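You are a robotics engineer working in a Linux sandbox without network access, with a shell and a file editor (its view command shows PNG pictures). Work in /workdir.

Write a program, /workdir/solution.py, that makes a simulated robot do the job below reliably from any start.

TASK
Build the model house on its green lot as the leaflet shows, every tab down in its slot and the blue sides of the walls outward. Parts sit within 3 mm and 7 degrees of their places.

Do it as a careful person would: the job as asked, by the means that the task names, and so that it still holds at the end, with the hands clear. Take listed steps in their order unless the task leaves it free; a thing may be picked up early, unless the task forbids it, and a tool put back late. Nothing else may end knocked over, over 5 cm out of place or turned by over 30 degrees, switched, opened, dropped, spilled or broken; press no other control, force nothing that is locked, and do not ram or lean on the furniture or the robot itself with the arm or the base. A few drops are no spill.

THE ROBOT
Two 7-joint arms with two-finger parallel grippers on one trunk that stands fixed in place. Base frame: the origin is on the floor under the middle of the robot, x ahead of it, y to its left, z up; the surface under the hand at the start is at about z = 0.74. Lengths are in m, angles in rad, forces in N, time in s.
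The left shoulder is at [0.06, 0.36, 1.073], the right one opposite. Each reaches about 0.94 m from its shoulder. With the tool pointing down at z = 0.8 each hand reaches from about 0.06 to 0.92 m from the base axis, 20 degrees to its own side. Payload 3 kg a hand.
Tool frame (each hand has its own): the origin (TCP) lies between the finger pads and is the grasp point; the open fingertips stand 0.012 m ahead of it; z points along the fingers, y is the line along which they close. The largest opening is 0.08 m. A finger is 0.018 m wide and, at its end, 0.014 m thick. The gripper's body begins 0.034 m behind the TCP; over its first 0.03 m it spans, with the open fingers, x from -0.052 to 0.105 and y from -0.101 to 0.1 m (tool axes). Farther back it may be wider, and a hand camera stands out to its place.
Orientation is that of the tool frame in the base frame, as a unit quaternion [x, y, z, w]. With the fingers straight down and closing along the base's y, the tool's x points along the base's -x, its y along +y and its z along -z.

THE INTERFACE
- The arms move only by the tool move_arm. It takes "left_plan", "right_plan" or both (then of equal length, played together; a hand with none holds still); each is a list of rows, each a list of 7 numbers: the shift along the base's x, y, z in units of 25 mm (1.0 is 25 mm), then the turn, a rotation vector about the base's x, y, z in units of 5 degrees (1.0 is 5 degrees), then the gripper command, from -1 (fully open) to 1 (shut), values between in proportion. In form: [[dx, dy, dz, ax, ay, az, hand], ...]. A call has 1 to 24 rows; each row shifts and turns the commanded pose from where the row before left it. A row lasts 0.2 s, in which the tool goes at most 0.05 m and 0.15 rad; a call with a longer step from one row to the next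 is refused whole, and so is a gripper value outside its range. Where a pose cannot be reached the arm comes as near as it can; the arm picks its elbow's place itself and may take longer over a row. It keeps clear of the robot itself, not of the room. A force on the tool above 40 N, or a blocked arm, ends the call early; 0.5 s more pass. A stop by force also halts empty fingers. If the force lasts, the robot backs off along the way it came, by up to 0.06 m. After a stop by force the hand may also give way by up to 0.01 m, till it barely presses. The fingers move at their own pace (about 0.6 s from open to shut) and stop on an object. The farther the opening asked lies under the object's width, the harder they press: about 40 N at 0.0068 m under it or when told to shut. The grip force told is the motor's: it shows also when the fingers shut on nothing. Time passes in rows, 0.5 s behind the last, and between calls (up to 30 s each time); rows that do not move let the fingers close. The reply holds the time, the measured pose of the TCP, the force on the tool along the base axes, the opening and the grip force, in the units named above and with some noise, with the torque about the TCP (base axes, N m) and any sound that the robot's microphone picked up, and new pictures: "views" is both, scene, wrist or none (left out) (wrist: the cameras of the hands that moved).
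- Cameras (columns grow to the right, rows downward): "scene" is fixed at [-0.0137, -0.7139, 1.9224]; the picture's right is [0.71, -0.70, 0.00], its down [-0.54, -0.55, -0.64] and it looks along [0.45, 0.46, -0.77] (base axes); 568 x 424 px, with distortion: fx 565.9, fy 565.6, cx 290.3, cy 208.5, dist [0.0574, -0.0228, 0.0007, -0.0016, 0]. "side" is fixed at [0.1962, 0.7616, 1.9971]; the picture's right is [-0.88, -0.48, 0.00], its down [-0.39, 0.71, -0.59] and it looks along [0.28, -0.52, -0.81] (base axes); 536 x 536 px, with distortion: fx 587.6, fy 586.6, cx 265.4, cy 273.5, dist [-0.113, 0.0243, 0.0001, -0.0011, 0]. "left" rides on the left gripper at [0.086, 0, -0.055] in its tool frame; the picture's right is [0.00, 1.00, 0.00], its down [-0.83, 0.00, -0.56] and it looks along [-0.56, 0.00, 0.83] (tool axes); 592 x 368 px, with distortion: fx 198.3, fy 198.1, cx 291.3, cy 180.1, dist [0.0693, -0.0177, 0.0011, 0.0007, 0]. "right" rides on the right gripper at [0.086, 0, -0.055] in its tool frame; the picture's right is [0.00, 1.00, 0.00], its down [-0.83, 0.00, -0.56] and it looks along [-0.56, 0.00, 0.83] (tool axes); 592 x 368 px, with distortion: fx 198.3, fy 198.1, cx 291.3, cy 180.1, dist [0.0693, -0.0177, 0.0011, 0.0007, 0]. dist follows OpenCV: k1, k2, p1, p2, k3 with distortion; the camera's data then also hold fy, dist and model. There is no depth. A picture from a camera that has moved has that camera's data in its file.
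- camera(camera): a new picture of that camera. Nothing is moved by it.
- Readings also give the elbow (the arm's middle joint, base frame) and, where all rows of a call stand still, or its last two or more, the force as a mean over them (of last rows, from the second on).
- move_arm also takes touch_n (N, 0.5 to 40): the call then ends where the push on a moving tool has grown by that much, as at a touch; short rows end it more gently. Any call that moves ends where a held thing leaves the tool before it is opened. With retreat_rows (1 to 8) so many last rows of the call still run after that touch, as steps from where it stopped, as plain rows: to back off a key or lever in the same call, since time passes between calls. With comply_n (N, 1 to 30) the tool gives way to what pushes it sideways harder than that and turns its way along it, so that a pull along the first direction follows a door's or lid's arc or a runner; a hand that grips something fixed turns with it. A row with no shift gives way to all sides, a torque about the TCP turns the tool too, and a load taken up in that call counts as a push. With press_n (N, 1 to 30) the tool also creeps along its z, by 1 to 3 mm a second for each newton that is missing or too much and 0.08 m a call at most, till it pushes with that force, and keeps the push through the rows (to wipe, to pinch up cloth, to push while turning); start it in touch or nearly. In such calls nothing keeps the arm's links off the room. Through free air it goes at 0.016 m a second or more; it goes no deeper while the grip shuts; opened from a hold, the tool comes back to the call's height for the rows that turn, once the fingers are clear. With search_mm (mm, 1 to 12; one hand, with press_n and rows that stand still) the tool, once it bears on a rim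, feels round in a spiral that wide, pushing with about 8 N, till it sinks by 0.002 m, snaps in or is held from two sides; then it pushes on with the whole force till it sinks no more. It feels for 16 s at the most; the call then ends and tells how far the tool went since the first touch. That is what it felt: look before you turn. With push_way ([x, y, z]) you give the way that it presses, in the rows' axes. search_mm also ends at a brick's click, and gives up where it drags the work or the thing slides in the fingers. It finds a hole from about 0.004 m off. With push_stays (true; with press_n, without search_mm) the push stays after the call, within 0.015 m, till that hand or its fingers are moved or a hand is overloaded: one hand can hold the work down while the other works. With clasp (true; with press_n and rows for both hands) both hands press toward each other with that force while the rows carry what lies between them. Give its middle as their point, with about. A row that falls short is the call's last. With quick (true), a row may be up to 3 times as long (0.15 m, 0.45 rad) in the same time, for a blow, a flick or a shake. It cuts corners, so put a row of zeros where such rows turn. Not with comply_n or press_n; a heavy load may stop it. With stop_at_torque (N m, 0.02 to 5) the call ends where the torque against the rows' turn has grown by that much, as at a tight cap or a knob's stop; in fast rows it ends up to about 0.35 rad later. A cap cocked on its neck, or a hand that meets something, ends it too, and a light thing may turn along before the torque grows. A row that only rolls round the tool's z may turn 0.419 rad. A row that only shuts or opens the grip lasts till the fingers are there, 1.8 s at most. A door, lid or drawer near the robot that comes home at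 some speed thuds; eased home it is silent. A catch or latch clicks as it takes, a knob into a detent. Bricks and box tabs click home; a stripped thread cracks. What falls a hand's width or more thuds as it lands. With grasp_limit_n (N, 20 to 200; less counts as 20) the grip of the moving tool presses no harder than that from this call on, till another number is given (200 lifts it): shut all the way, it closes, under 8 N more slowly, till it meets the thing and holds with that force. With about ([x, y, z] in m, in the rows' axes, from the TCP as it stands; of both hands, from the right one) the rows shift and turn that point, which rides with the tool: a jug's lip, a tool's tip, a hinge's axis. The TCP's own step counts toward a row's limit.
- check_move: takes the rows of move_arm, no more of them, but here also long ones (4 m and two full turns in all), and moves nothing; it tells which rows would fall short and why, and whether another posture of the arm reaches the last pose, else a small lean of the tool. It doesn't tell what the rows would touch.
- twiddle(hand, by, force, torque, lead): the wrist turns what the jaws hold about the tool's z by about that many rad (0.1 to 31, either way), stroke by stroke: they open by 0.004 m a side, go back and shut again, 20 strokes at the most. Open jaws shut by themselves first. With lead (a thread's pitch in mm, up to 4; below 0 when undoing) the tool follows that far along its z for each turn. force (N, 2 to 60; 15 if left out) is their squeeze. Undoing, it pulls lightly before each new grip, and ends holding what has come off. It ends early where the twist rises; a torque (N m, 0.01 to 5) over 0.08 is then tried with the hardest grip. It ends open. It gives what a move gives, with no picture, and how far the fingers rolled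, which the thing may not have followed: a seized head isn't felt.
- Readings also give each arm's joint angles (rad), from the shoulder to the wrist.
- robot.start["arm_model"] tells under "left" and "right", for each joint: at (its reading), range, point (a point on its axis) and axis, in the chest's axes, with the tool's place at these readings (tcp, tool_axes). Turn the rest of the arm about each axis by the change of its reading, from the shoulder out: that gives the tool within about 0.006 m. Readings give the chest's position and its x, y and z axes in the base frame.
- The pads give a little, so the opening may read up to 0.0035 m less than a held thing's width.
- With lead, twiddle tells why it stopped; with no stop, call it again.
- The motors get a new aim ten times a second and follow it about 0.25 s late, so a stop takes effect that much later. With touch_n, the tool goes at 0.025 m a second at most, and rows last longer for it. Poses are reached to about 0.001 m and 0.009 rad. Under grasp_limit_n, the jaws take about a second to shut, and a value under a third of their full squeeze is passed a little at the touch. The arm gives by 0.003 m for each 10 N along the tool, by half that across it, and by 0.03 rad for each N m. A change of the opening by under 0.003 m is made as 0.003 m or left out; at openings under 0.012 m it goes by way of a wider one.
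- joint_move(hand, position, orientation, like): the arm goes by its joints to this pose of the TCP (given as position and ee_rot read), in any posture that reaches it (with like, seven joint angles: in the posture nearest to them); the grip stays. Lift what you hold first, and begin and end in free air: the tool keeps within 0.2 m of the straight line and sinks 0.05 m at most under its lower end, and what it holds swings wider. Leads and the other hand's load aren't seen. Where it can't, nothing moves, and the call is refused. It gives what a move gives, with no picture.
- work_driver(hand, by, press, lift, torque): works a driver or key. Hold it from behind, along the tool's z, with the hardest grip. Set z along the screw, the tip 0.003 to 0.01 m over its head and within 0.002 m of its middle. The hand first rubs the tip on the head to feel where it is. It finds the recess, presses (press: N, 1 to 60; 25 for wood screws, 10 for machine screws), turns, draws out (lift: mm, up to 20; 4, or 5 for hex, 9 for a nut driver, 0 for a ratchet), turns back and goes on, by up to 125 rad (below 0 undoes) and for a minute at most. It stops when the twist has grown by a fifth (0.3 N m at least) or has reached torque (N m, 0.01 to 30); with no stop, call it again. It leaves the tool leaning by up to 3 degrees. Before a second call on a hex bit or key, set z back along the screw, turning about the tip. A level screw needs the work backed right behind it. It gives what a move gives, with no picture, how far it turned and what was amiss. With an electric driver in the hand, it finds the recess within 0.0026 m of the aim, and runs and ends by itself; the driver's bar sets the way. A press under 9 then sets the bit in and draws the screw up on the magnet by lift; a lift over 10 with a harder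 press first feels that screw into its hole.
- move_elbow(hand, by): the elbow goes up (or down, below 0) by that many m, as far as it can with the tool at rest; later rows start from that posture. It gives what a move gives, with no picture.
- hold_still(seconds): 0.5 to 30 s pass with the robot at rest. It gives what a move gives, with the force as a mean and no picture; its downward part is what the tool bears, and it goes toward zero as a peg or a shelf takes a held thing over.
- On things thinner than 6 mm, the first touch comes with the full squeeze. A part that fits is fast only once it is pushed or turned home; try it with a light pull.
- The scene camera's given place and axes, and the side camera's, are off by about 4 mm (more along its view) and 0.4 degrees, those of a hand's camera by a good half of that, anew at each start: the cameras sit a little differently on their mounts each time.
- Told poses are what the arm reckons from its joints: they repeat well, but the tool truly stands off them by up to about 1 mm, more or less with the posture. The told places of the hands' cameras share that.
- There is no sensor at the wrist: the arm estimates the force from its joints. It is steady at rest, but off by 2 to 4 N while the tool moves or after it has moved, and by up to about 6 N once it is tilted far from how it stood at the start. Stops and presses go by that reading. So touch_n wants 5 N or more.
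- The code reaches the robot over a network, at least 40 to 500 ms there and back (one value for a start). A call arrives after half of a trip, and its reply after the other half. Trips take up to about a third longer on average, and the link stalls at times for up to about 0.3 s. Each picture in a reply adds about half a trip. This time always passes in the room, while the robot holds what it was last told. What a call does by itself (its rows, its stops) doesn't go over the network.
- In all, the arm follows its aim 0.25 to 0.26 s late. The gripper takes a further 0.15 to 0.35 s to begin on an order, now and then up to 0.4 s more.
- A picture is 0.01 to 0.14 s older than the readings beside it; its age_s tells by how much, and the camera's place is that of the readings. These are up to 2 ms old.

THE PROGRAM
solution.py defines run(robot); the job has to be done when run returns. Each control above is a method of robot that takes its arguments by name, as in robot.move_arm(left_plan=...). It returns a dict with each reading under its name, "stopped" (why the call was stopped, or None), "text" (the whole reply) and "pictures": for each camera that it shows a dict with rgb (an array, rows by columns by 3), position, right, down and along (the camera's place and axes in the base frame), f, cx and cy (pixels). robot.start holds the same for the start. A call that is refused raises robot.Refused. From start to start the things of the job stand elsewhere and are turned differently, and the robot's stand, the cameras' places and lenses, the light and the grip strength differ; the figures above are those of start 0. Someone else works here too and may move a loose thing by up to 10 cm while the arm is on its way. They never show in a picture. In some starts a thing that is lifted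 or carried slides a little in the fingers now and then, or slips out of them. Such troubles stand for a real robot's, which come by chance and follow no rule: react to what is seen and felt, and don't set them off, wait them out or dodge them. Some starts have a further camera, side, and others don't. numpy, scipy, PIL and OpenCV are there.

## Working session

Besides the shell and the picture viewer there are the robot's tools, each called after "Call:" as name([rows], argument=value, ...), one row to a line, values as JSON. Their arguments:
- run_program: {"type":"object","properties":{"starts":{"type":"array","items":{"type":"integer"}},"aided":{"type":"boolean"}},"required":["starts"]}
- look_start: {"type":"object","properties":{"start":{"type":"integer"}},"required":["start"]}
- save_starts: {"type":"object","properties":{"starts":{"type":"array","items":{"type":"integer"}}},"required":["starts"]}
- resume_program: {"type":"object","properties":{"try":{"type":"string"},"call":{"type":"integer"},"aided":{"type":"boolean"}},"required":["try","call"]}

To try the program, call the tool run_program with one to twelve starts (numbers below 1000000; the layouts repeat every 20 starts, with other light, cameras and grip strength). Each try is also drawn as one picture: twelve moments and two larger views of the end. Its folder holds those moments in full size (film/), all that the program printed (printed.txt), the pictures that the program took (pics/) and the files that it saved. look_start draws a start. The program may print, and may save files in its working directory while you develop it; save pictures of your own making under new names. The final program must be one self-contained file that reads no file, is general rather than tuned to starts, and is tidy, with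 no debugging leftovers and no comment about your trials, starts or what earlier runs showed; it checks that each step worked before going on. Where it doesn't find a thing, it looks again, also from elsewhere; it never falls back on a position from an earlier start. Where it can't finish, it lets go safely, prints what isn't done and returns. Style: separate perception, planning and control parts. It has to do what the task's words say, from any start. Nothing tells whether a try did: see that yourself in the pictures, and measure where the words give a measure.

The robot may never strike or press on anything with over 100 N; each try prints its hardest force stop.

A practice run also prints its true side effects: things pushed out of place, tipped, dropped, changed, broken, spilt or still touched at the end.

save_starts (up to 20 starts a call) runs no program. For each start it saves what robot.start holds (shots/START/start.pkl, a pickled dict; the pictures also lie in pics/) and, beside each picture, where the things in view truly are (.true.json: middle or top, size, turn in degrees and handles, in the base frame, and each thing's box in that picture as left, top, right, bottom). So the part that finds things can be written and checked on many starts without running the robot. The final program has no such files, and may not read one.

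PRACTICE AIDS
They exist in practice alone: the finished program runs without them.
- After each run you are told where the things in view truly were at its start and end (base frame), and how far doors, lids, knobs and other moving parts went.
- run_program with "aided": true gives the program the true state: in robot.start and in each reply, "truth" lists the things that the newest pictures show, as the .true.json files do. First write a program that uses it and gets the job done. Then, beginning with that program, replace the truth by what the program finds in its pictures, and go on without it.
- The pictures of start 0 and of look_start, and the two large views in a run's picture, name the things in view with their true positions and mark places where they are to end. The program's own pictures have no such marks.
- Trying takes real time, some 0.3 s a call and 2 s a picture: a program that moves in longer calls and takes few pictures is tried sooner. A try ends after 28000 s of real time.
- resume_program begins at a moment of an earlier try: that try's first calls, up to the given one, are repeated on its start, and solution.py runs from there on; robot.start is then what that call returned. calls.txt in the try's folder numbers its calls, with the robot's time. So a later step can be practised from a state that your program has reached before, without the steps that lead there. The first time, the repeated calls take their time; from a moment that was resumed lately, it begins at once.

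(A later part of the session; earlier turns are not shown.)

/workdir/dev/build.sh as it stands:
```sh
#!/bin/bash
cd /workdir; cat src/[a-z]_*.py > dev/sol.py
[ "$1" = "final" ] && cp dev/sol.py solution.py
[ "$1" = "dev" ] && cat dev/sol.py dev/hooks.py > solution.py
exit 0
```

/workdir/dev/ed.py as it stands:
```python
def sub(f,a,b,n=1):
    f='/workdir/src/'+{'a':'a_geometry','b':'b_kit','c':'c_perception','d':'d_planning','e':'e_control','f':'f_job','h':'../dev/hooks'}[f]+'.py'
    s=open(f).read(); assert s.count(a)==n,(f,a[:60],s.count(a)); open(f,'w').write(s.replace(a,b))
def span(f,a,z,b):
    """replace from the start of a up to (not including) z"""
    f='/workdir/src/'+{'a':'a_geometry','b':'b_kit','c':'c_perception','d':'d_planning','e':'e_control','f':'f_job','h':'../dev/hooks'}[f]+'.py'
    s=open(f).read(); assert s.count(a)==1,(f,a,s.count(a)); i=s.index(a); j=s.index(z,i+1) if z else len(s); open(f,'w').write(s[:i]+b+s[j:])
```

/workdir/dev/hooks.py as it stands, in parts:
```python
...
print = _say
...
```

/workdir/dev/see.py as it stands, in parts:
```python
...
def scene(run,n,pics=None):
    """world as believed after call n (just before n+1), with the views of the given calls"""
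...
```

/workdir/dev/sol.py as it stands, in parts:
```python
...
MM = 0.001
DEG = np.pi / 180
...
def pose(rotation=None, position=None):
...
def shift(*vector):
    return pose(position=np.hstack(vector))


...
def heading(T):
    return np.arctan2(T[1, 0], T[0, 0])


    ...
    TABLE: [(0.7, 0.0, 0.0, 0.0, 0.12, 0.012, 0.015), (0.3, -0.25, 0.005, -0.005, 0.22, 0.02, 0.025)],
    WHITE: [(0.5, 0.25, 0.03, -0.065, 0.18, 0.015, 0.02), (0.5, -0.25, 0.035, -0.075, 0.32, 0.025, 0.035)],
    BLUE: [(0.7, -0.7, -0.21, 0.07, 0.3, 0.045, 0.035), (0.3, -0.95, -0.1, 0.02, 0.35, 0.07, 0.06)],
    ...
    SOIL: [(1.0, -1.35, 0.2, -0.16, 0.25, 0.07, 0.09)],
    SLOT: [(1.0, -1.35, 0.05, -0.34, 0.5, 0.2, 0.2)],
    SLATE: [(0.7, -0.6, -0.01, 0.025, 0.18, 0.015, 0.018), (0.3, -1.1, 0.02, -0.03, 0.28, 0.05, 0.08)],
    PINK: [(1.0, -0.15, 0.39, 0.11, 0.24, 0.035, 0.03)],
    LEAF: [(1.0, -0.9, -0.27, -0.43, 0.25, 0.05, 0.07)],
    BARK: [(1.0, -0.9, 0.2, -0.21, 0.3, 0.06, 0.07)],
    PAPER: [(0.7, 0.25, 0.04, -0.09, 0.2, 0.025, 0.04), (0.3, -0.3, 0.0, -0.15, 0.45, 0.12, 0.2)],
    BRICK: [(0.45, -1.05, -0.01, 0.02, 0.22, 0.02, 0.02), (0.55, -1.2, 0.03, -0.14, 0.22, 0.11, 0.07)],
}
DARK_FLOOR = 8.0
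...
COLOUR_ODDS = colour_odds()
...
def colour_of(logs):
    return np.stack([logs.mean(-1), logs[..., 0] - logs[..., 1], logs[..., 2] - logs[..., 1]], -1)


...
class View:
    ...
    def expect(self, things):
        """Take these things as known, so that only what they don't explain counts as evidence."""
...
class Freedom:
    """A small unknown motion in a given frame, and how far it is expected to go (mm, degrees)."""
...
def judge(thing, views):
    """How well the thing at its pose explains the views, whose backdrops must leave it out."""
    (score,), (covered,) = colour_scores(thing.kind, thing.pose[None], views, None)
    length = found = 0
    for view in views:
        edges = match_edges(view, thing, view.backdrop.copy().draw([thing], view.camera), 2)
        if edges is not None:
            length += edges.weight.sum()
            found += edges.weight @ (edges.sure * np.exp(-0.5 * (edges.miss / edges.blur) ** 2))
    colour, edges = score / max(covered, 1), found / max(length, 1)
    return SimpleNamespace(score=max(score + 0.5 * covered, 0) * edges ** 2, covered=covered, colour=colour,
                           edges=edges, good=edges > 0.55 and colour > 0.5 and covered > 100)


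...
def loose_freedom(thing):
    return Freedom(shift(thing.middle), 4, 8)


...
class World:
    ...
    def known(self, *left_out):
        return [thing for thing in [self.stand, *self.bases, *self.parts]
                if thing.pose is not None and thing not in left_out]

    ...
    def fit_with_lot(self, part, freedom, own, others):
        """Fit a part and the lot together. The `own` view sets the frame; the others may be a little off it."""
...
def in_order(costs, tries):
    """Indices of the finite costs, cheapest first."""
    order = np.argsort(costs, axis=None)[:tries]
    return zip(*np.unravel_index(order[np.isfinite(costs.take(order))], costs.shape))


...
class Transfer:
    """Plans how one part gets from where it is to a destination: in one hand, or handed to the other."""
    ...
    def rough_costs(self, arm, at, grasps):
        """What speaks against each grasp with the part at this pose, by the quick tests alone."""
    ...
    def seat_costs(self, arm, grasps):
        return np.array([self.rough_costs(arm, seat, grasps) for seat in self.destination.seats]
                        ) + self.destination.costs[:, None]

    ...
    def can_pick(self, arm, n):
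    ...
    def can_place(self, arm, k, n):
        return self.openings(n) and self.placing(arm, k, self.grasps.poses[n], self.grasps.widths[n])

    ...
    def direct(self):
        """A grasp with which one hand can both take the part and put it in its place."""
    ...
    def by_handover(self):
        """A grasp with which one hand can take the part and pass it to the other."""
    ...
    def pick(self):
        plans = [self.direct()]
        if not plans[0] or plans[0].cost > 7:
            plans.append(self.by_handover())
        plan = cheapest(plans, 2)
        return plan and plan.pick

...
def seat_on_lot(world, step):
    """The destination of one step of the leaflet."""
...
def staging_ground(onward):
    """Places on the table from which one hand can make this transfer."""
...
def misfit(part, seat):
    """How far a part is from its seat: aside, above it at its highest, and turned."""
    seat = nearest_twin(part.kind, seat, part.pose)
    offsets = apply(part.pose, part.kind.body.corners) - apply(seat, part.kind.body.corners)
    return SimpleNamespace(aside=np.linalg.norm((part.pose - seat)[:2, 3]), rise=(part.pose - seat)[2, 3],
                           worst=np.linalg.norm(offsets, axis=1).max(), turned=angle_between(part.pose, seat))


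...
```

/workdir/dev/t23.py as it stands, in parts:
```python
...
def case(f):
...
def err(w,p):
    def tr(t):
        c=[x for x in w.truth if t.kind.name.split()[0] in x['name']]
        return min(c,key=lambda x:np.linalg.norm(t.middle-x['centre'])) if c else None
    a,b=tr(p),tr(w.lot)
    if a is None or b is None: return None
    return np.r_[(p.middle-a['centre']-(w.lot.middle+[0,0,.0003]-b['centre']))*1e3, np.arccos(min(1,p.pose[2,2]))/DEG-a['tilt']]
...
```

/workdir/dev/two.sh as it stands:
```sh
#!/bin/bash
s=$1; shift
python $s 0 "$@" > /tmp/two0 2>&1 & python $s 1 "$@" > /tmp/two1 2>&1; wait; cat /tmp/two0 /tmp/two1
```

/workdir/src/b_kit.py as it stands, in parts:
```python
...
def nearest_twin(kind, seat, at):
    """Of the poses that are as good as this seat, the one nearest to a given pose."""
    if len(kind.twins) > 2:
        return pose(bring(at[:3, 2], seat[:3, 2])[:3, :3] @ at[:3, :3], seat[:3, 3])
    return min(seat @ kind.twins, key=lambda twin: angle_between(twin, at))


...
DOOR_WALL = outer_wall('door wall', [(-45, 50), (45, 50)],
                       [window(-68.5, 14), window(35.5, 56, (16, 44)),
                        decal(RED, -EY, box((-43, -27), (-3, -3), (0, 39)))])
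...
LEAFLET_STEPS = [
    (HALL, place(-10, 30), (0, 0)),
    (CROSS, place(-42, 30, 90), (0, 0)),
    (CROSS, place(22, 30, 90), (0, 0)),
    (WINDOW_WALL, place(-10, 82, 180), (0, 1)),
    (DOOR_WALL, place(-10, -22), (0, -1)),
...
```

View /workdir/v/a.png

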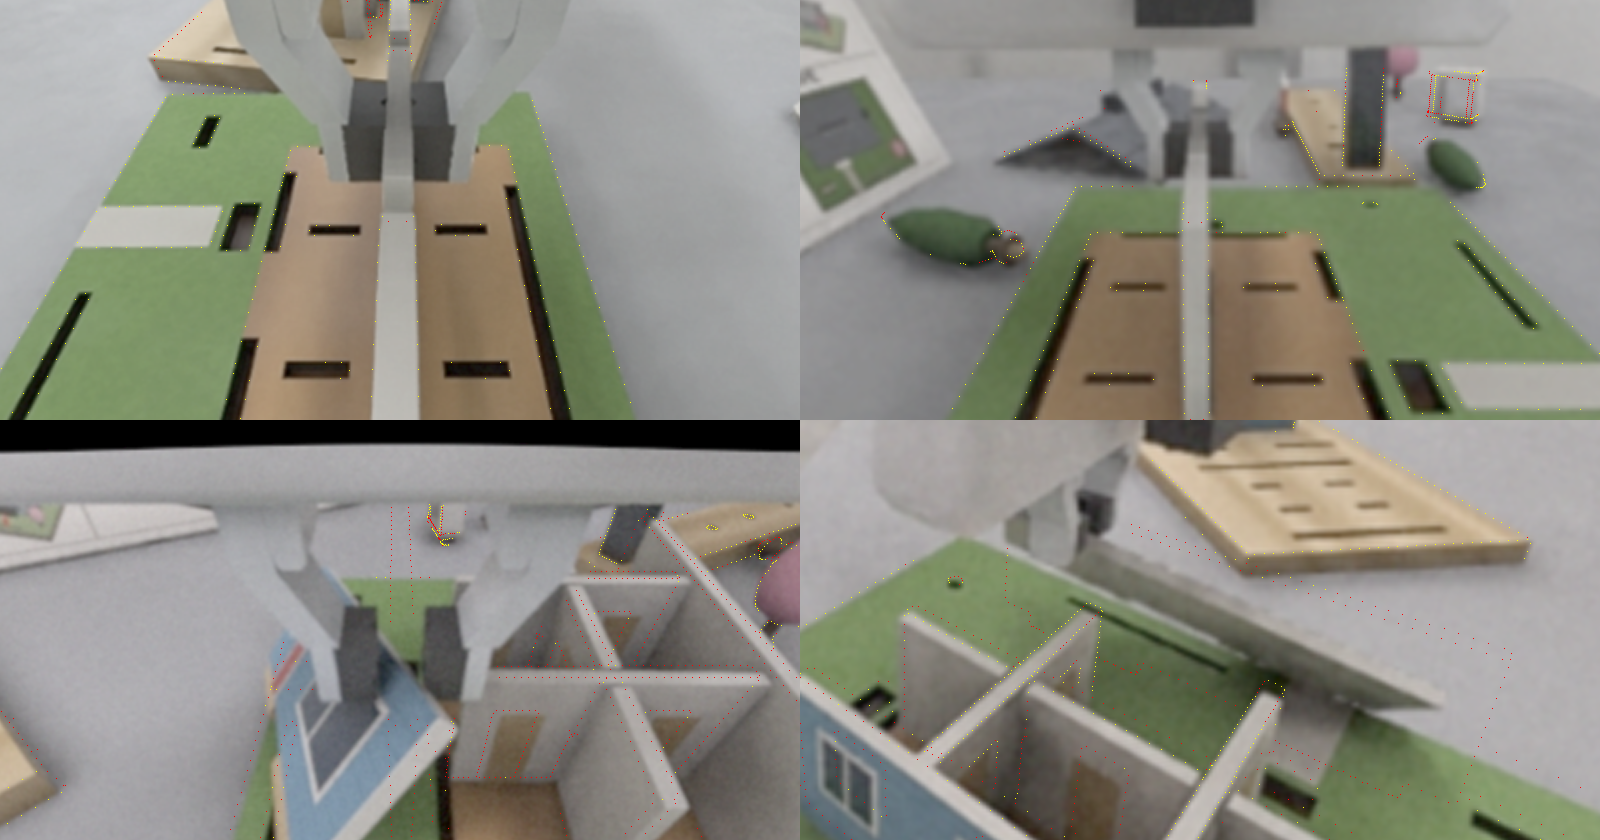

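```bash
cd /workdir/dev && cat > t26.py <<'EOF'
from t23 import *
part=int(sys.argv[1]); E=[]; rng=np.random.default_rng(0); up=float(sys.argv[2])
for f in sorted(glob.glob('/tmp/bench/*'))[part::2]:
    kind,w,V=case(f)
    if kind!='seat': continue
    p=w.parts[w.placed]; seat=w.lot.pose@LEAFLET_STEPS[w.placed][1]; lot=w.lot.pose; P=[t.pose for t in w.parts]; out=[]
    for fr in (lambda: Freedom(p.pose,(.7,.7,2),(1,1.5,1)), lambda: loose_freedom(p)):
        w.lot.pose=lot
        for t,q in zip(w.parts,P): t.pose=q
        p.pose=shift(0,0,up*MM)@nearest_twin(p.kind,seat,p.pose)
        a,b=w.fit_with_lot(p,fr(),V[0],V[1:]); m=misfit(p,w.lot.pose@LEAFLET_STEPS[w.placed][1]); e=err(w,p)
        out.append('e%.2f a%.1f r%.1f t%.1f dz%.1f'%(a.edges,m.aside*1e3,m.rise*1e3,m.turned/DEG,e[2] if e is not None else 99))
    print(f[20:-4],p.kind.name[:6],'c%.1f'%a.colour,' | '.join(out))
EOF
./two.sh t26.py 0 | sort
```

```text
0_0056 hall w c2.4 e0.86 a0.2 r-0.5 t0.4 dz-0.0 | e0.85 a0.2 r-0.5 t0.4 dz-0.0
0_0086 cross  c1.8 e0.93 a0.1 r-0.2 t0.2 dz0.3 | e0.93 a0.1 r-0.2 t0.2 dz0.2
0_0114 cross  c2.1 e0.95 a0.0 r0.2 t0.3 dz0.7 | e0.95 a0.2 r0.3 t0.5 dz0.8
0_0143 window c2.2 e0.90 a0.6 r-2.1 t0.6 dz-1.9 | e0.88 a3.6 r-1.5 t3.6 dz-1.3
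0_0173 door w c2.1 e0.92 a0.1 r-0.6 t0.3 dz-0.7 | e0.93 a1.4 r-0.6 t1.1 dz-0.8
0_0199 gable c2.0 e0.93 a0.2 r0.3 t0.1 dz0.7 | e0.94 a0.7 r0.3 t0.6 dz0.6
0_0224 gable c2.0 e0.89 a0.4 r0.4 t0.1 dz0.9 | e0.90 a0.9 r0.5 t0.4 dz1.0
0_0253 porch c1.7 e0.85 a0.2 r0.1 t0.2 dz-0.1 | e0.86 a0.3 r0.1 t0.1 dz-0.2
0_0283 chimne c1.9 e0.91 a0.4 r-0.4 t0.2 dz0.1 | e0.92 a1.1 r-0.6 t0.6 dz-0.1
0_0328 roof c2.9 e0.87 a0.4 r-0.5 t0.8 dz0.3 | e0.87 a0.4 r-0.6 t0.8 dz0.3
0_0356 cherry c2.7 e0.90 a0.4 r-0.0 t0.4 dz0.6 | e0.90 a0.5 r-0.0 t0.7 dz0.7
0_0396 cypres c1.9 e0.87 a0.8 r0.5 t0.3 dz0.7 | e0.87 a0.6 r1.0 t0.1 dz1.2
15_0057 hall w c2.8 e0.89 a0.1 r-0.2 t0.5 dz0.2 | e0.89 a0.3 r-0.3 t0.7 dz0.2
15_0085 cross  c1.6 e0.89 a0.2 r-0.2 t0.4 dz0.2 | e0.89 a0.5 r-0.2 t0.5 dz0.2
15_0115 cross  c2.3 e0.98 a0.3 r-0.0 t0.2 dz0.4 | e0.98 a1.1 r0.5 t1.0 dz0.9
15_0142 window c2.0 e0.84 a0.5 r-1.1 t0.8 dz-1.1 | e0.84 a4.7 r-0.6 t4.8 dz-0.7
15_0174 door w c2.3 e0.93 a0.3 r-0.7 t0.2 dz-0.7 | e0.94 a0.6 r-0.7 t0.5 dz-0.8
15_0203 gable c2.1 e0.85 a0.6 r0.3 t0.2 dz0.5 | e0.86 a0.5 r0.4 t0.7 dz0.6
15_0231 gable c2.4 e0.93 a0.6 r-0.0 t0.2 dz0.5 | e0.93 a1.1 r0.0 t0.5 dz0.6
15_0262 porch c2.0 e0.88 a0.2 r-0.4 t0.4 dz-0.6 | e0.88 a0.3 r-0.3 t0.5 dz-0.5
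15_0291 chimne c2.3 e0.90 a0.1 r-0.4 t0.6 dz0.3 | e0.91 a0.9 r-0.3 t0.3 dz0.5
15_0325 roof c2.9 e0.81 a1.2 r-0.4 t0.7 dz0.5 | e0.83 a1.6 r-0.5 t0.7 dz0.3
15_0359 cherry c2.6 e0.93 a0.3 r0.3 t0.3 dz0.7 | e0.95 a0.3 r0.3 t0.8 dz0.8
3_0056 hall w c2.6 e0.86 a0.1 r-0.1 t0.4 dz0.3 | e0.87 a1.2 r-0.2 t1.0 dz0.2
3_0086 cross  c1.7 e0.89 a0.4 r0.0 t0.3 dz0.4 | e0.89 a0.3 r0.0 t0.4 dz0.4
3_0116 cross  c1.9 e0.92 a0.0 r0.1 t0.3 dz0.6 | e0.92 a0.2 r0.0 t0.3 dz0.5
3_0148 window c2.3 e0.92 a0.6 r-0.7 t0.2 dz-0.5 | e0.90 a1.0 r-0.9 t0.6 dz-0.8
3_0247 door w c2.2 e0.91 a0.3 r-0.8 t0.4 dz-1.0 | e0.91 a2.3 r-0.8 t2.3 dz-1.0
3_0275 gable c2.3 e0.90 a0.1 r0.2 t0.4 dz0.4 | e0.89 a0.6 r-0.2 t0.7 dz0.1
3_0301 gable c1.3 e0.89 a0.2 r0.6 t0.3 dz1.1 | e0.85 a0.1 r0.9 t0.8 dz1.3
3_0329 porch c1.5 e0.77 a0.1 r-0.2 t0.4 dz-0.2 | e0.79 a0.9 r-0.3 t0.9 dz-0.3
3_0381 chimne c0.8 e0.79 a0.2 r-0.1 t0.3 dz0.2 | e0.78 a0.2 r-0.2 t1.5 dz0.2
3_0430 roof c2.9 e0.76 a0.6 r0.1 t0.2 dz0.6 | e0.77 a0.8 r0.1 t0.2 dz0.6
3_0507 cherry c2.5 e0.91 a0.2 r0.3 t0.3 dz0.9 | e0.91 a1.2 r0.2 t1.5 dz0.8
6_0067 hall w c2.9 e0.97 a0.3 r-0.2 t0.1 dz0.2 | e0.97 a0.3 r-0.1 t0.2 dz0.3
6_0123 cross  c2.2 e0.90 a0.1 r0.4 t0.3 dz0.8 | e0.90 a0.3 r0.3 t0.4 dz0.7
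6_0153 cross  c1.7 e0.92 a0.2 r-0.2 t0.3 dz0.3 | e0.92 a0.4 r-0.2 t0.6 dz0.2
6_0186 window c2.3 e0.96 a0.4 r-0.3 t0.3 dz-0.2 | e0.96 a0.0 r-0.7 t0.1 dz-0.7
6_0227 door w c1.9 e0.94 a0.3 r0.2 t0.2 dz0.1 | e0.94 a0.5 r0.1 t0.2 dz0.0
6_0266 gable c2.0 e0.89 a0.1 r0.5 t0.2 dz0.9 | e0.89 a0.7 r0.5 t0.4 dz0.9
6_0294 gable c2.3 e0.94 a0.6 r-0.3 t0.2 dz0.3 | e0.94 a0.7 r-0.4 t0.2 dz0.2
6_0323 porch c2.6 e0.87 a0.1 r-0.2 t0.2 dz-0.2 | e0.88 a0.1 r-0.2 t0.3 dz-0.2
6_0368 chimne c1.2 e0.80 a0.2 r-0.3 t0.1 dz0.0 | e0.80 a0.2 r-0.4 t0.7 dz-0.0
6_0410 roof c2.9 e0.79 a0.7 r0.1 t0.2 dz0.5 | e0.78 a0.8 r0.1 t0.2 dz0.6
6_0473 cherry c2.7 e0.94 a0.5 r1.1 t0.3 dz0.8 | e0.96 a0.7 r1.1 t1.7 dz0.8
```

```bash
cd /workdir/dev && for u in -3 -5.5; do ./two.sh t26.py $u | sort | awk '{ok=0; for(i=1;i<=NF;i++) if($i ~ /^dz/){v=substr($i,3)+0; if(v<-1.6||v>1.6) ok=1}; if(ok) print}'; echo; done
```

```text
0_0086 cross  c1.7 e0.92 a0.1 r-2.7 t0.2 dz-2.3 | e0.93 a0.0 r-0.8 t0.6 dz-0.3
0_0143 window c2.2 e0.89 a0.6 r-2.5 t0.5 dz-2.3 | e0.88 a3.4 r-1.6 t3.5 dz-1.4
15_0142 window c2.1 e0.85 a0.5 r-2.7 t0.4 dz-2.8 | e0.84 a4.1 r-0.6 t4.2 dz-0.7
6_0266 gable c2.0 e0.81 a0.0 r-2.6 t0.2 dz-2.3 | e0.88 a1.0 r0.2 t0.6 dz0.6

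0_0086 cross  c1.8 e0.89 a0.2 r-4.9 t0.3 dz-4.5 | e0.91 a0.6 r-2.0 t1.9 dz-1.6
0_0114 cross  c2.2 e0.89 a0.1 r-5.0 t0.3 dz-4.5 | e0.94 a1.6 r-1.6 t2.1 dz-1.1
0_0143 window c2.2 e0.89 a0.6 r-2.7 t0.5 dz-2.5 | e0.88 a3.3 r-1.8 t3.4 dz-1.5
0_0199 gable c2.0 e0.85 a0.2 r-4.5 t0.2 dz-4.2 | e0.92 a2.3 r-1.4 t2.3 dz-1.0
0_0253 porch c1.6 e0.60 a0.1 r-5.2 t0.3 dz-5.4 | e0.69 a0.9 r-2.7 t3.4 dz-3.0
0_0283 chimne c1.9 e0.69 a0.3 r-5.4 t0.1 dz-4.9 | e0.68 a0.9 r-5.5 t1.0 dz-5.0
0_0396 cypres c1.9 e0.61 a1.0 r-3.4 t0.6 dz-3.2 | e0.83 a0.4 r0.2 t0.4 dz0.4
15_0085 cross  c1.6 e0.80 a0.3 r-3.7 t0.4 dz-3.3 | e0.89 a0.5 r-0.3 t0.5 dz0.1
15_0115 cross  c2.3 e0.91 a0.4 r-5.0 t0.3 dz-4.6 | e0.96 a1.4 r-1.7 t2.2 dz-1.3
15_0142 window c2.2 e0.86 a0.4 r-3.0 t0.3 dz-3.1 | e0.83 a3.6 r-1.0 t3.7 dz-1.0
15_0262 porch c1.8 e0.62 a0.1 r-5.4 t0.4 dz-5.6 | e0.64 a0.4 r-3.5 t3.1 dz-3.7
15_0291 chimne c2.3 e0.69 a0.2 r-5.2 t0.6 dz-4.4 | e0.72 a0.2 r-2.7 t0.5 dz-2.0
3_0381 chimne c0.9 e0.71 a0.2 r-2.7 t0.4 dz-2.3 | e0.78 a0.2 r-1.2 t1.0 dz-0.8
6_0067 hall w c2.9 e0.92 a0.3 r-4.7 t0.0 dz-4.3 | e0.97 a0.4 r-1.3 t0.8 dz-0.9
6_0186 window c2.3 e0.91 a0.3 r-5.2 t0.3 dz-5.1 | e0.93 a0.7 r-2.9 t1.3 dz-2.8
6_0266 gable c1.9 e0.80 a0.1 r-3.4 t0.1 dz-3.0 | e0.82 a0.2 r-2.9 t0.7 dz-2.5
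6_0323 porch c2.4 e0.69 a0.2 r-4.9 t0.3 dz-4.9 | e0.70 a0.6 r-4.5 t1.2 dz-4.5
6_0368 chimne c1.3 e0.53 a0.1 r-5.3 t0.4 dz-4.9 | e0.57 a0.5 r-4.2 t2.5 dz-3.8
```

```bash
cd /workdir/dev && cat route.py; ls ../runs/011*/log.txt.route* /tmp/fake*.route* 2>/dev/null | tr '\n' ' '; for f in ../runs/011_start6/log.txt.route1 ../runs/011_start0/log.txt.route1; do python route.py $f | cut -c1-220 | head -14; done; awk '$1>=505' ../runs/011_start6/log.txt | cut -c1-5,17-150 | sed 's/slack.*//' | head -40
```

```text
from data import *
st=pickle.load(open('/workdir/shots/0/start.pkl','rb')); K={k.name:k for k in vars(sol).values() if isinstance(k,Kind)}
def get(f):
    name,start,goal,o,no,load,things,berths,floor=pickle.load(open(f,'rb')); sc=Obstacles([Thing(K[n],p) for n,p in things]); sc.berths,sc.floor=berths,floor
    return Arm(name,st),start,goal,o,no,load and Thing(K[load[0]],load[1]),sc
if __name__=='__main__':
  for f in sys.argv[1:]:
    arm,start,goal,o,no,load,sc=a=get(f); r=plan_route(*a); print(f,bool(r),start[:3,3],start[:3,2],goal[:3,3],goal[:3,2],o,no,load)
    def worst(T,w):
        c=[(gap(x.kind.body,x.pose,t.kind.body,t.pose,.05),x.kind.name,t.kind.name) for x in arm.shape(T,w)+([Thing(load.kind,T@load.pose)] if load else []) for t in sc.things]; d,x,t=min(c)
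        return '%.0f:%s/%s:%.1f'%(d*1e3,x[:3],t[:3],arm.strain(T))
    if not r:
      for end,w in((start,o),(goal,no)):
        for back in(0,.05,.1): print(back,[worst(shift(0,0,h)@backed(end,back),w) for h in(0,.05,.1,.15,.2)])
      print([worst(T,max(o,no)) for T in arm.sweep(start,goal)[::2]])
../runs/011_start0/log.txt.route1 ../runs/011_start0/log.txt.route2 ../runs/011_start6/log.txt.route1 ../runs/011_start6/log.txt.route2 ../runs/011_start6/log.txt.route3 /tmp/fake8.txt.route1 /tmp/fake8.txt.route2 /tmp/fake8.txt.route3 ../runs/011_start6/log.txt.route1 False [0.76 0.04 0.85] [ 0.01 -0.87 -0.49] [0.76 0.05 0.85] [ 0.01 -0.68 -0.73] 0.024 0.024 <sol.Thing object at 0x7fbe64260890>
0 ['1:cyp/roo:1.0', '-1:cyp/roo:1.0', '32:cyp/roo:0.9', '50:cyp/che:0.9', '50:cyp/che:0.9']
0.05 ['38:cyp/roo:0.9', '34:cyp/roo:0.9', '50:cyp/che:0.9', '50:cyp/che:0.8', '50:cyp/che:0.8']
0.1 ['50:cyp/che:0.9', '50:cyp/che:0.8', '50:cyp/che:0.8', '50:cyp/che:0.8', '50:cyp/che:0.8']
0 ['14:cyp/lot:0.7', '21:cyp/roo:0.6', '32:cyp/roo:0.6', '50:cyp/che:0.6', '50:cyp/che:0.6']
0.05 ['50:cyp/che:0.6', '50:cyp/che:0.6', '50:cyp/che:0.6', '50:cyp/che:0.6', '50:cyp/che:0.6']
0.1 ['50:cyp/che:0.6', '50:cyp/che:0.5', '50:cyp/che:0.5', '50:cyp/che:0.5', '50:cyp/che:0.6']
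['8:cyp/roo:0.8', '14:cyp/lot:0.7']
../runs/011_start0/log.txt.route1 False [0.36 0.5  1.1 ] [ 0.    0.01 -1.  ] [0.59 0.27 0.93] [-0.89 -0.44 -0.14] 0.0789 0.039 None
0 ['50:fin/che:0.2', '50:fin/che:0.1', '50:fin/che:0.0', '50:fin/che:0.0', '50:fin/che:0.0']
0.05 ['50:fin/che:0.1', '50:fin/che:0.0', '50:fin/che:0.0', '50:fin/che:0.0', '50:fin/che:0.0']
0.1 ['50:fin/che:0.0', '50:fin/che:0.0', '50:fin/che:0.0', '50:fin/che:0.0', '50:fin/che:0.0']
0 ['13:lim/han:0.5', '25:fin/han:0.5', '-5:fin/han:0.5', '12:fin/han:0.6', '39:fin/han:0.8']
0.05 ['8:lim/han:inf', '23:lim/han:inf', '28:lim/han:inf', '34:lim/han:inf', '36:lim/han:inf']
0.1 ['15:lim/han:inf', '24:lim/han:inf', '35:lim/han:inf', '41:lim/han:inf', '49:lim/han:inf']
['50:fin/che:0.1', '50:fin/che:0.1', '50:fin/che:0.0', '44:han/han:0.0', '37:han/han:0.0', '27:han/han:0.0', '21:fin/han:0.1', '12:han/han:0.1', '3:han/han:0.1', '8:fin/cyp:0.2', '13:lim/han:0.5']
 505    feel left TOUCH left [-0.7  0.3  2.3] [-0.3  0.1 -0. ] F[ 1.3 -0.2  3. ] w24.0
 507    fit_with_lot part c2.0 e0.79 n1880 ok lot c2.3 e0.92 n17591 ok dlot [-0.6 -0.1 -0.8] [-0.2 -0.   0.1] seat [-17.   -0.5  -0.7] [ 0.
 507   fit_in_hand True in tool [ 6.  -0.5 16. ] [ 0.1 18.3 -0.1] ERR[-0.5 -3.9 -2.1]
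 508   feel left - left [ 0.1 -0.5  0. ] [-0.1 -0.1 -0. ] F[ 1.4 -1.6  0. ] w24.0
 510   absent ['chimney']
 510   absent ['chimney']
 510   search chimney v2 c0.9 e0.79 n523 ok at [ 720. -191.  811.] z[ -0.   0. 100.] ERR[0.4 0.1 1.7]
 510    fit_with_lot part c1.9 e0.88 n2129 ok lot c2.3 e0.96 n14399 ok dlot [-0.1 -0.2 -0.2] [ 0.  0. -0.] seat [-16.6  -0.5  22.6] [ 0.2 1
 510   fit_in_hand True in tool [-0.1  0.4 -0.8] [-0.2 -0.5 -0.1] ERR[ 0.4 -4.1 -0.9]
 510 SAY setback: the cypress or the lot has shifted
 510 recover Setback('the cypress or the lot has shifted')
 510 install cypress
 510  place left tilt43 k12 c1.6
 510  insert left
 511   plan_route left NONE
 511   plan_route left NONE
 511 SAY setback: the left hand has no clear way
 511 recover Setback('the left hand has no clear way')
 511 install cypress
 511  place left tilt43 k12 c1.6
 511  insert left
 511   plan_route left NONE
 511   plan_route left NONE
 511 SAY setback: the left hand has no clear way
 511 recover Setback('the left hand has no clear way')
 511 install cypress
 511  place left tilt43 k12 c1.6
 511  insert left
 511   plan_route left NONE
 511   plan_route left NONE
 511 SAY setback: the left hand has no clear way
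 511 recover Setback('the left hand has no clear way')
 511 install cypress
 511  place left tilt43 k12 c1.6
 511  insert left
 511   plan_route left NONE
 511   plan_route left NONE
 511 SAY setback: the left hand has no clear way
 511 recover Setback('the left hand has no clear way')
 511 install cypress
```

```bash
cd /workdir/dev && awk '$1>=396' ../runs/011_start0/log.txt | grep -v -e "feel .* - left" -e fit_with_lot -e recover | cut -c1-5,17-130 | head -52 | tail -40; echo; awk '$1>=690' ../runs/011_start0/log.txt | grep -v -e "feel .* - left" -e fit_with_lot -e recover | cut -c1-5,17-130 | head -22; echo; awk '$1>=366' ../runs/011_start15/log.txt | grep -v -e "feel .* - left" -e fit_with_lot -e recover | cut -c1-5,17-150 | head -20
```

```text
 421   raise_elbow right 0.09->0.06
 421  place left tilt15 k18 c0.9
 421  insert left
 424   post_observer d [ -69.  260. -120.]
 426   absent ['door wall', 'gable']
 426   absent ['door wall', 'gable']
 426   search door wall v2 c1.2 e0.76 n3804 ok at [560.  49. 785.] z[ -1.  -2. 100.] ERR[ 0.4 -0.3 -0.2]
 426   absent ['door wall', 'gable']
 426   search gable v2 c1.3 e0.61 n420 ok at [464.  87. 800.] z[ -0.  -0. 100.] ERR[-0.1  3.8  1.9]
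 426   fit_in_hand True in tool [-0.4 -0.1 -0.2] [ 0.2 -0.2  0.1] ERR[-0.2  0.4  0.1]
 426   lower left
 434   absent ['door wall', 'gable']
 434   absent ['door wall', 'gable']
 434   search door wall v2 c1.1 e0.68 n3940 ok at [560.  47. 785.] z[ -0.  -0. 100.] ERR[ 0.4 -2.1  0.2]
 434   absent ['door wall', 'gable']
 434   search gable v2 c1.1 e0.70 n1540 ok at [465.  83. 799.] z[ -0.  -0. 100.] ERR[ 1.3 -0.2  0.6]
 434   fit_in_hand False in tool [0. 0. 0.] [0. 0. 0.] ERR[ 0.2  0.8 -0.1]
 437   absent ['door wall']
 437   absent ['door wall']
 437   search door wall v2 c1.2 e0.67 n3582 ok at [560.  49. 785.] z[ -0.  -0. 100.] ERR[0.4 0.1 0.2]
 437   fit_in_hand True in tool [0.7 0.2 0. ] [-0.1  0.2 -0. ] ERR[-0.6  0.1  0.8]
 440   absent ['door wall', 'gable']
 440   absent ['door wall', 'gable']
 440   search door wall v2 c1.3 e0.70 n3653 ok at [560.  49. 785.] z[ -0.  -0. 100.] ERR[ 0.4 -0.2  0.4]
 440   absent ['door wall', 'gable']
 440   search gable v2 c1.0 e0.62 n390 ok at [464.  86. 799.] z[ -0.  -0. 100.] ERR[0.5 2.5 0.8]
 440   fit_in_hand True in tool [ 0.  -0.1  0. ] [0.  0.3 0. ] ERR[-0.1  1.   0.6]
 440   lower left
 446    feel left TOUCH left [-0.4 -0.3  2.1] [-0.  -0.1  0. ] F[-1.3  0.9  1.7] w21.8
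 448   absent ['door wall', 'gable']
 448   absent ['door wall', 'gable']
 448   search door wall v2 c1.3 e0.67 n3599 ok at [560.  49. 785.] z[ -0.  -0. 100.] ERR[ 0.4 -0.2  0.2]
 448   absent ['door wall', 'gable']
 448   search gable v2 c0.9 e0.75 n1650 ok at [465.  83. 799.] z[ -0.  -0. 100.] ERR[ 1.2 -0.1  0.6]
 448   fit_in_hand False in tool [0. 0. 0.] [0. 0. 0.] ERR[-0.2  0.3  0.1]
 451   absent ['door wall']
 451   absent ['door wall']
 451   search door wall v2 c1.2 e0.70 n3589 ok at [560.  49. 785.] z[ -0.  -0. 100.] ERR[ 0.4 -0.2  0.2]
 451   fit_in_hand False in tool [0. 0. 0.] [0. 0. 0.] ERR[-0.3  0.3  0.6]
 453   absent ['door wall']

 692   take w24.8 F[ 1.6  0.6 -2. ]
 693  place NONE
 693  hand_over right
 695   plan_route left NONE
 695 SAY setback: the left hand has no clear way
 695 install cypress
 695  place NONE
 695  hand_over right
 696   plan_route left NONE
 696 SAY setback: the left hand has no clear way
 696 SAY stopped: the left hand has no clear way
 696 withdraw
 696  put_down cypress
 696   place NONE
 696 SAY setback: there is nowhere to put the cypress down
 696 withdraw
 696  put_down cypress
 696   place NONE
 696 SAY setback: there is nowhere to put the cypress down
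 696 withdraw
 696  put_down cypress
 696   place NONE

 367   raise_elbow right 0.07->0.05
 370   search cherry tree v2 c2.5 e0.82 n3360 ok at [ 686. -130.  788.] z[  0.   0. 100.] ERR[ 0.5 -0.1  0.6]
 370 install cypress
 370  locate cypress
 375   search cypress v2 c2.6 e0.72 n3500 ok at [ 532. -478.  753.] z[-14.  99.  -0.] ERR[ 0.7  0.5 -0.3]
 375  pick NONE
 375  pick NONE
 375  set_aside cypress
 375   locate cypress
 380    search cypress v2 c2.6 e0.79 n3517 ok at [ 514. -587.  752.] z[-40.  92.   0.] ERR[ 0.6  0.4 -0.5]
 380   pick right tilt4 g[-3.9 -1.  36. ] o35
 380   pick_up cypress
 382    confirm True c2.6 e0.84 n3244 ok [ 0.1 -0.4 -0. ] [-0.1 -0.1 -0.2] ERR[ 0.9  0.  -0.7]
 385    take w24.5 F[ 0.8 -1.3  1.8]
 386   put_down cypress
 386    place right tilt4 k32 c1.6
 390   locate cypress
 392    raise_elbow right 0.08->0.07
 395    absent ['porch']
 395    absent ['porch']
```

```bash
cd /workdir/dev && cat > t27.py <<'EOF'
from t23 import *
from collections import defaultdict
C=defaultdict(list); rng=np.random.default_rng(0); L=[]
for f in sorted(glob.glob('/tmp/bench/*')):
    kind,w,V=case(f)
    if w.placed>10 and rng.random()<.75 or w.held and w.held.kind is DOOR_WALL: continue
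    for v in V:
        v.expect(w.known()); b=v.backdrop; m=v.inland&(b.nearness<100)&(b.nearness>2.2)
        m&=cv2.erode(m.astype(np.uint8),np.ones((3,3),np.uint8))>0
        col=colour_of(np.log(v.rgb.astype(np.float32)+DARK_FLOOR)-v.table_colour)
        for p in np.unique(b.paint[m]):
            k=m&(b.paint==p)
            if k.sum()>150 and p: i=rng.integers(k.sum(),size=100); C[p].append(np.c_[col[k][i],COLOUR_ODDS[p,v.code[k][i]]])
names='ANYTHING TABLE WHITE BLUE GLASS RED WOOD FLOOR LAWN SOIL SLOT SLATE PINK LEAF BARK PAPER BRICK'.split()
pickle.dump(C,open('/tmp/cols.pkl','wb'))
np.set_printoptions(precision=2)
for p in sorted(C):
    A=np.vstack(C[p]); bad=A[A[:,3]<.3]; frac=np.array([(c[:,3]<0).mean() for c in C[p]])
    print(names[p],len(C[p]),'miss %.2f'%(A[:,3]<.3).mean(),'views>45%% %.2f'%(frac>.45).mean(),'med',np.median(A[:,:3],0),'bad',len(bad) and np.percentile(bad[:,:3],[20,50,80],axis=0).T.round(2).tolist())
EOF
python t27.py
```

```text
TABLE 336 miss 0.00 views>45% 0.00 med [-0.04  0.   -0.  ] bad [[-1.24, -1.02, -0.9], [-0.02, 0.0, 0.03], [-0.06, -0.03, -0.01]]
WHITE 280 miss 0.09 views>45% 0.01 med [-0.26  0.03 -0.08] bad [[-1.35, -1.13, -0.76], [0.01, 0.06, 0.09], [-0.16, -0.13, -0.1]]
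BLUE 167 miss 0.04 views>45% 0.01 med [-0.71 -0.26  0.08] bad [[-1.48, -0.57, 0.09], [-0.3, -0.23, -0.0], [-0.02, 0.01, 0.05]]
GLASS 112 miss 0.79 views>45% 0.92 med [-1.24 -0.24 -0.04] bad [[-1.6, -1.32, -1.0], [-0.34, -0.28, -0.15], [-0.11, -0.03, 0.08]]
RED 12 miss 0.79 views>45% 0.75 med [-1.16  0.77 -0.19] bad [[-1.91, -1.41, -0.84], [0.62, 0.78, 0.85], [-0.33, -0.23, -0.13]]
WOOD 250 miss 0.09 views>45% 0.01 med [-0.3   0.16 -0.31] bad [[-1.58, -1.34, -1.03], [0.2, 0.23, 0.26], [-0.47, -0.42, -0.37]]
FLOOR 148 miss 0.40 views>45% 0.34 med [-0.8   0.26 -0.34] bad [[-1.63, -1.25, -0.99], [0.19, 0.22, 0.26], [-0.34, -0.28, -0.21]]
LAWN 321 miss 0.01 views>45% 0.00 med [-0.58 -0.24 -0.56] bad [[-1.42, -1.3, -0.37], [-0.27, -0.23, -0.15], [-0.64, -0.56, -0.32]]
SOIL 75 miss 0.05 views>45% 0.03 med [-1.37  0.24 -0.18] bad [[-1.65, -1.38, -0.65], [-0.03, 0.09, 0.18], [-0.44, -0.3, -0.09]]
SLOT 81 miss 0.58 views>45% 0.32 med [-1.48  0.13 -0.1 ] bad [[-2.24, -1.74, -0.95], [0.06, 0.11, 0.18], [-0.16, -0.07, -0.03]]
SLATE 160 miss 0.00 views>45% 0.00 med [-0.64 -0.02  0.02] bad [[-1.72, -1.49, -0.57], [-0.1, -0.06, -0.01], [-0.04, -0.0, 0.03]]
PINK 74 miss 0.05 views>45% 0.00 med [-0.24  0.39  0.1 ] bad [[-0.92, -0.66, -0.22], [0.11, 0.31, 0.37], [0.01, 0.04, 0.07]]
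LEAF 111 miss 0.12 views>45% 0.04 med [-1.1  -0.29 -0.45] bad [[-1.78, -1.58, -1.42], [-0.32, -0.27, -0.18], [-0.55, -0.43, -0.28]]
BARK 15 miss 0.05 views>45% 0.00 med [-0.92  0.2  -0.19] bad [[-1.65, -1.46, -1.17], [-0.03, 0.02, 0.13], [-0.25, -0.18, -0.02]]
BRICK 139 miss 0.23 views>45% 0.14 med [-1.22 -0.02 -0.01] bad [[-1.95, -1.68, -1.44], [-0.23, -0.18, -0.03], [-0.37, -0.24, 0.04]]
```

```bash
cd /workdir/dev && python - <<'EOF'
from ed import *
span('c',"    WHITE: [(0.5","    LAWN:","""    WHITE: [(0.42, 0.25, 0.03, -0.065, 0.18, 0.015, 0.02), (0.45, -0.25, 0.035, -0.075, 0.32, 0.025, 0.035),
            (0.13, -1.0, 0.05, -0.12, 0.3, 0.035, 0.035)],
    BLUE: [(0.68, -0.7, -0.23, 0.07, 0.32, 0.05, 0.038), (0.22, -0.95, -0.1, 0.02, 0.35, 0.07, 0.06),
           (0.1, -1.35, -0.27, 0.0, 0.25, 0.05, 0.06)],
    GLASS: [(0.6, -1.3, -0.26, -0.04, 0.3, 0.08, 0.09), (0.4, -1.1, 0.0, -0.05, 0.4, 0.1, 0.09)],
    RED: [(0.5, -0.55, 0.65, -0.06, 0.35, 0.22, 0.05), (0.25, -0.7, 0.35, -0.12, 0.5, 0.17, 0.08),
          (0.25, -1.3, 0.78, -0.22, 0.4, 0.1, 0.09)],
    WOOD: [(0.52, -0.05, 0.16, -0.29, 0.18, 0.025, 0.045), (0.36, -0.6, 0.17, -0.31, 0.35, 0.035, 0.055),
           (0.12, -1.3, 0.23, -0.42, 0.3, 0.04, 0.06)],
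    FLOOR: [(0.55, -0.3, 0.28, -0.37, 0.28, 0.04, 0.055), (0.45, -1.15, 0.23, -0.3, 0.35, 0.045, 0.07)],
""")
sub('c',"SLOT: [(1.0, -1.35, 0.05, -0.34, 0.5, 0.2, 0.2)]","SLOT: [(0.6, -1.35, 0.05, -0.34, 0.5, 0.2, 0.2), (0.4, -1.7, 0.11, -0.08, 0.5, 0.07, 0.08)]")
sub('c',"LEAF: [(1.0, -0.9, -0.27, -0.43, 0.25, 0.05, 0.07)]","LEAF: [(0.7, -0.9, -0.27, -0.43, 0.25, 0.05, 0.07), (0.3, -1.45, -0.27, -0.43, 0.22, 0.06, 0.11)]")
sub('c',"BRICK: [(0.45, -1.05, -0.01, 0.02, 0.22, 0.02, 0.02), (0.55, -1.2, 0.03, -0.14, 0.22, 0.11, 0.07)],","""BRICK: [(0.35, -1.1, -0.01, 0.02, 0.26, 0.02, 0.02), (0.35, -1.2, 0.03, -0.14, 0.22, 0.11, 0.07),
            (0.3, -1.6, -0.14, -0.2, 0.3, 0.09, 0.16)],""")
sub('c',"edges=edges, good=edges > 0.55 and colour > 0.5 and covered > 100)","edges=edges, good=edges > 0.57 and colour > (0.1 if edges > 0.72 else 0.5) and covered > 100)")
EOF
./build.sh; cat top.py | head -20; cat > t28.py <<'EOF'
from see import *
import time
for n in (375,650):
    w,V=scene('011_start15',n,[n]); p=w.parts[11]
    print([(t.kind.name,(t.middle*1e3).round()) for t in w.known() if np.linalg.norm(t.middle-p.middle)<.25], p.pose[:3,2].round(2))
    T=Transfer(w,w.arms,p,seat_on_lot(w,LEAFLET_STEPS[11]),[]); t0=time.time()
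    for arm in w.arms:
        c=T.rough_costs(arm,p.pose,T.grasps); ok=[k for k, in in_order(c+T.grasps.costs,300) if T.can_pick(arm,k)]
        s=T.seat_costs(arm,T.grasps); pl=[n for k,n in in_order(s+T.grasps.costs,300) if T.can_place(arm,k,n)]
        print(arm.name,len(c),np.isfinite(c).sum(),len(ok),'seat',np.isfinite(s).sum(),len(pl), 'both',(np.isfinite(c)&np.isfinite(s).any(0)).sum())
    print(T.direct(),T.by_handover(),time.time()-t0, w.lot.pose[:3,3], heading(w.lot.pose)/DEG)
    st=staging_ground(T); print(st and st.costs[:3], st and Transfer(w,w.arms,p,st,[]).pick())
EOF
python t28.py
```

```text
from data import *
def top(w,extra=(),res=1.5*MM):
    cam=shift(.65,0,20.74)@pose(np.array([[0,-1,0],[-1,0,0],[0,0,-1.]]).T)
    c=Canvas((20/res,np.array([.75/res,.45/res])),np.zeros((int(.85/res),int(1.5/res)),np.uint8),np.full((int(.85/res),int(1.5/res)),.01)).draw([*w.known(),*extra],cam)
    im=(PAINT_TONES[c.paint]*140).clip(0,255).astype(np.uint8)[:,:,::-1].copy(); im[(c.paint==0)&(c.nearness>.02)]=(60,60,200)
    e=np.abs(cv2.Laplacian(1/c.nearness.clip(1/20.),cv2.CV_64F))>.004; im[e]=0
    return im
if __name__=='__main__':
    ims=[]
    for s in map(int,sys.argv[1:]):
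        w=load_world(s); ims.append(top(w)); cv2.putText(ims[-1],str(s),(5,25),0,1,(0,0,255),2)
        for p in w.parts[7:14]: print(s,p.kind.name,p.middle.round(3),p.pose[:3,2].round(2))
    sheet(ims,1)
[('strip', array([ 575., -413.,  747.])), ('cypress', array([ 532., -478.,  753.])), ('cypress', array([ 514., -587.,  752.])), ('sign', array([ 644., -575.,  744.]))] [-0.14  0.99 -0.  ]
left 8112 0 0 seat 4008 108 both 0
right 8112 6 0 seat 8664 132 both 0
None None 2.113187789916992 [ 0.59 -0.04  0.76] -16.932122900194724
[3.35 3.35 3.35] None
[('strip', array([ 575., -413.,  747.])), ('cypress', array([ 532., -479.,  753.])), ('cypress', array([ 721., -395.,  752.])), ('sign', array([ 721., -546.,  745.]))] [-0.14  0.99 -0.  ]
left 8112 0 0 seat 4008 108 both 0
right 8112 6 0 seat 8664 132 both 0
None None 2.030893087387085 [ 0.59 -0.04  0.76] -16.932122900194724
[3.77 3.77 3.77] None
```

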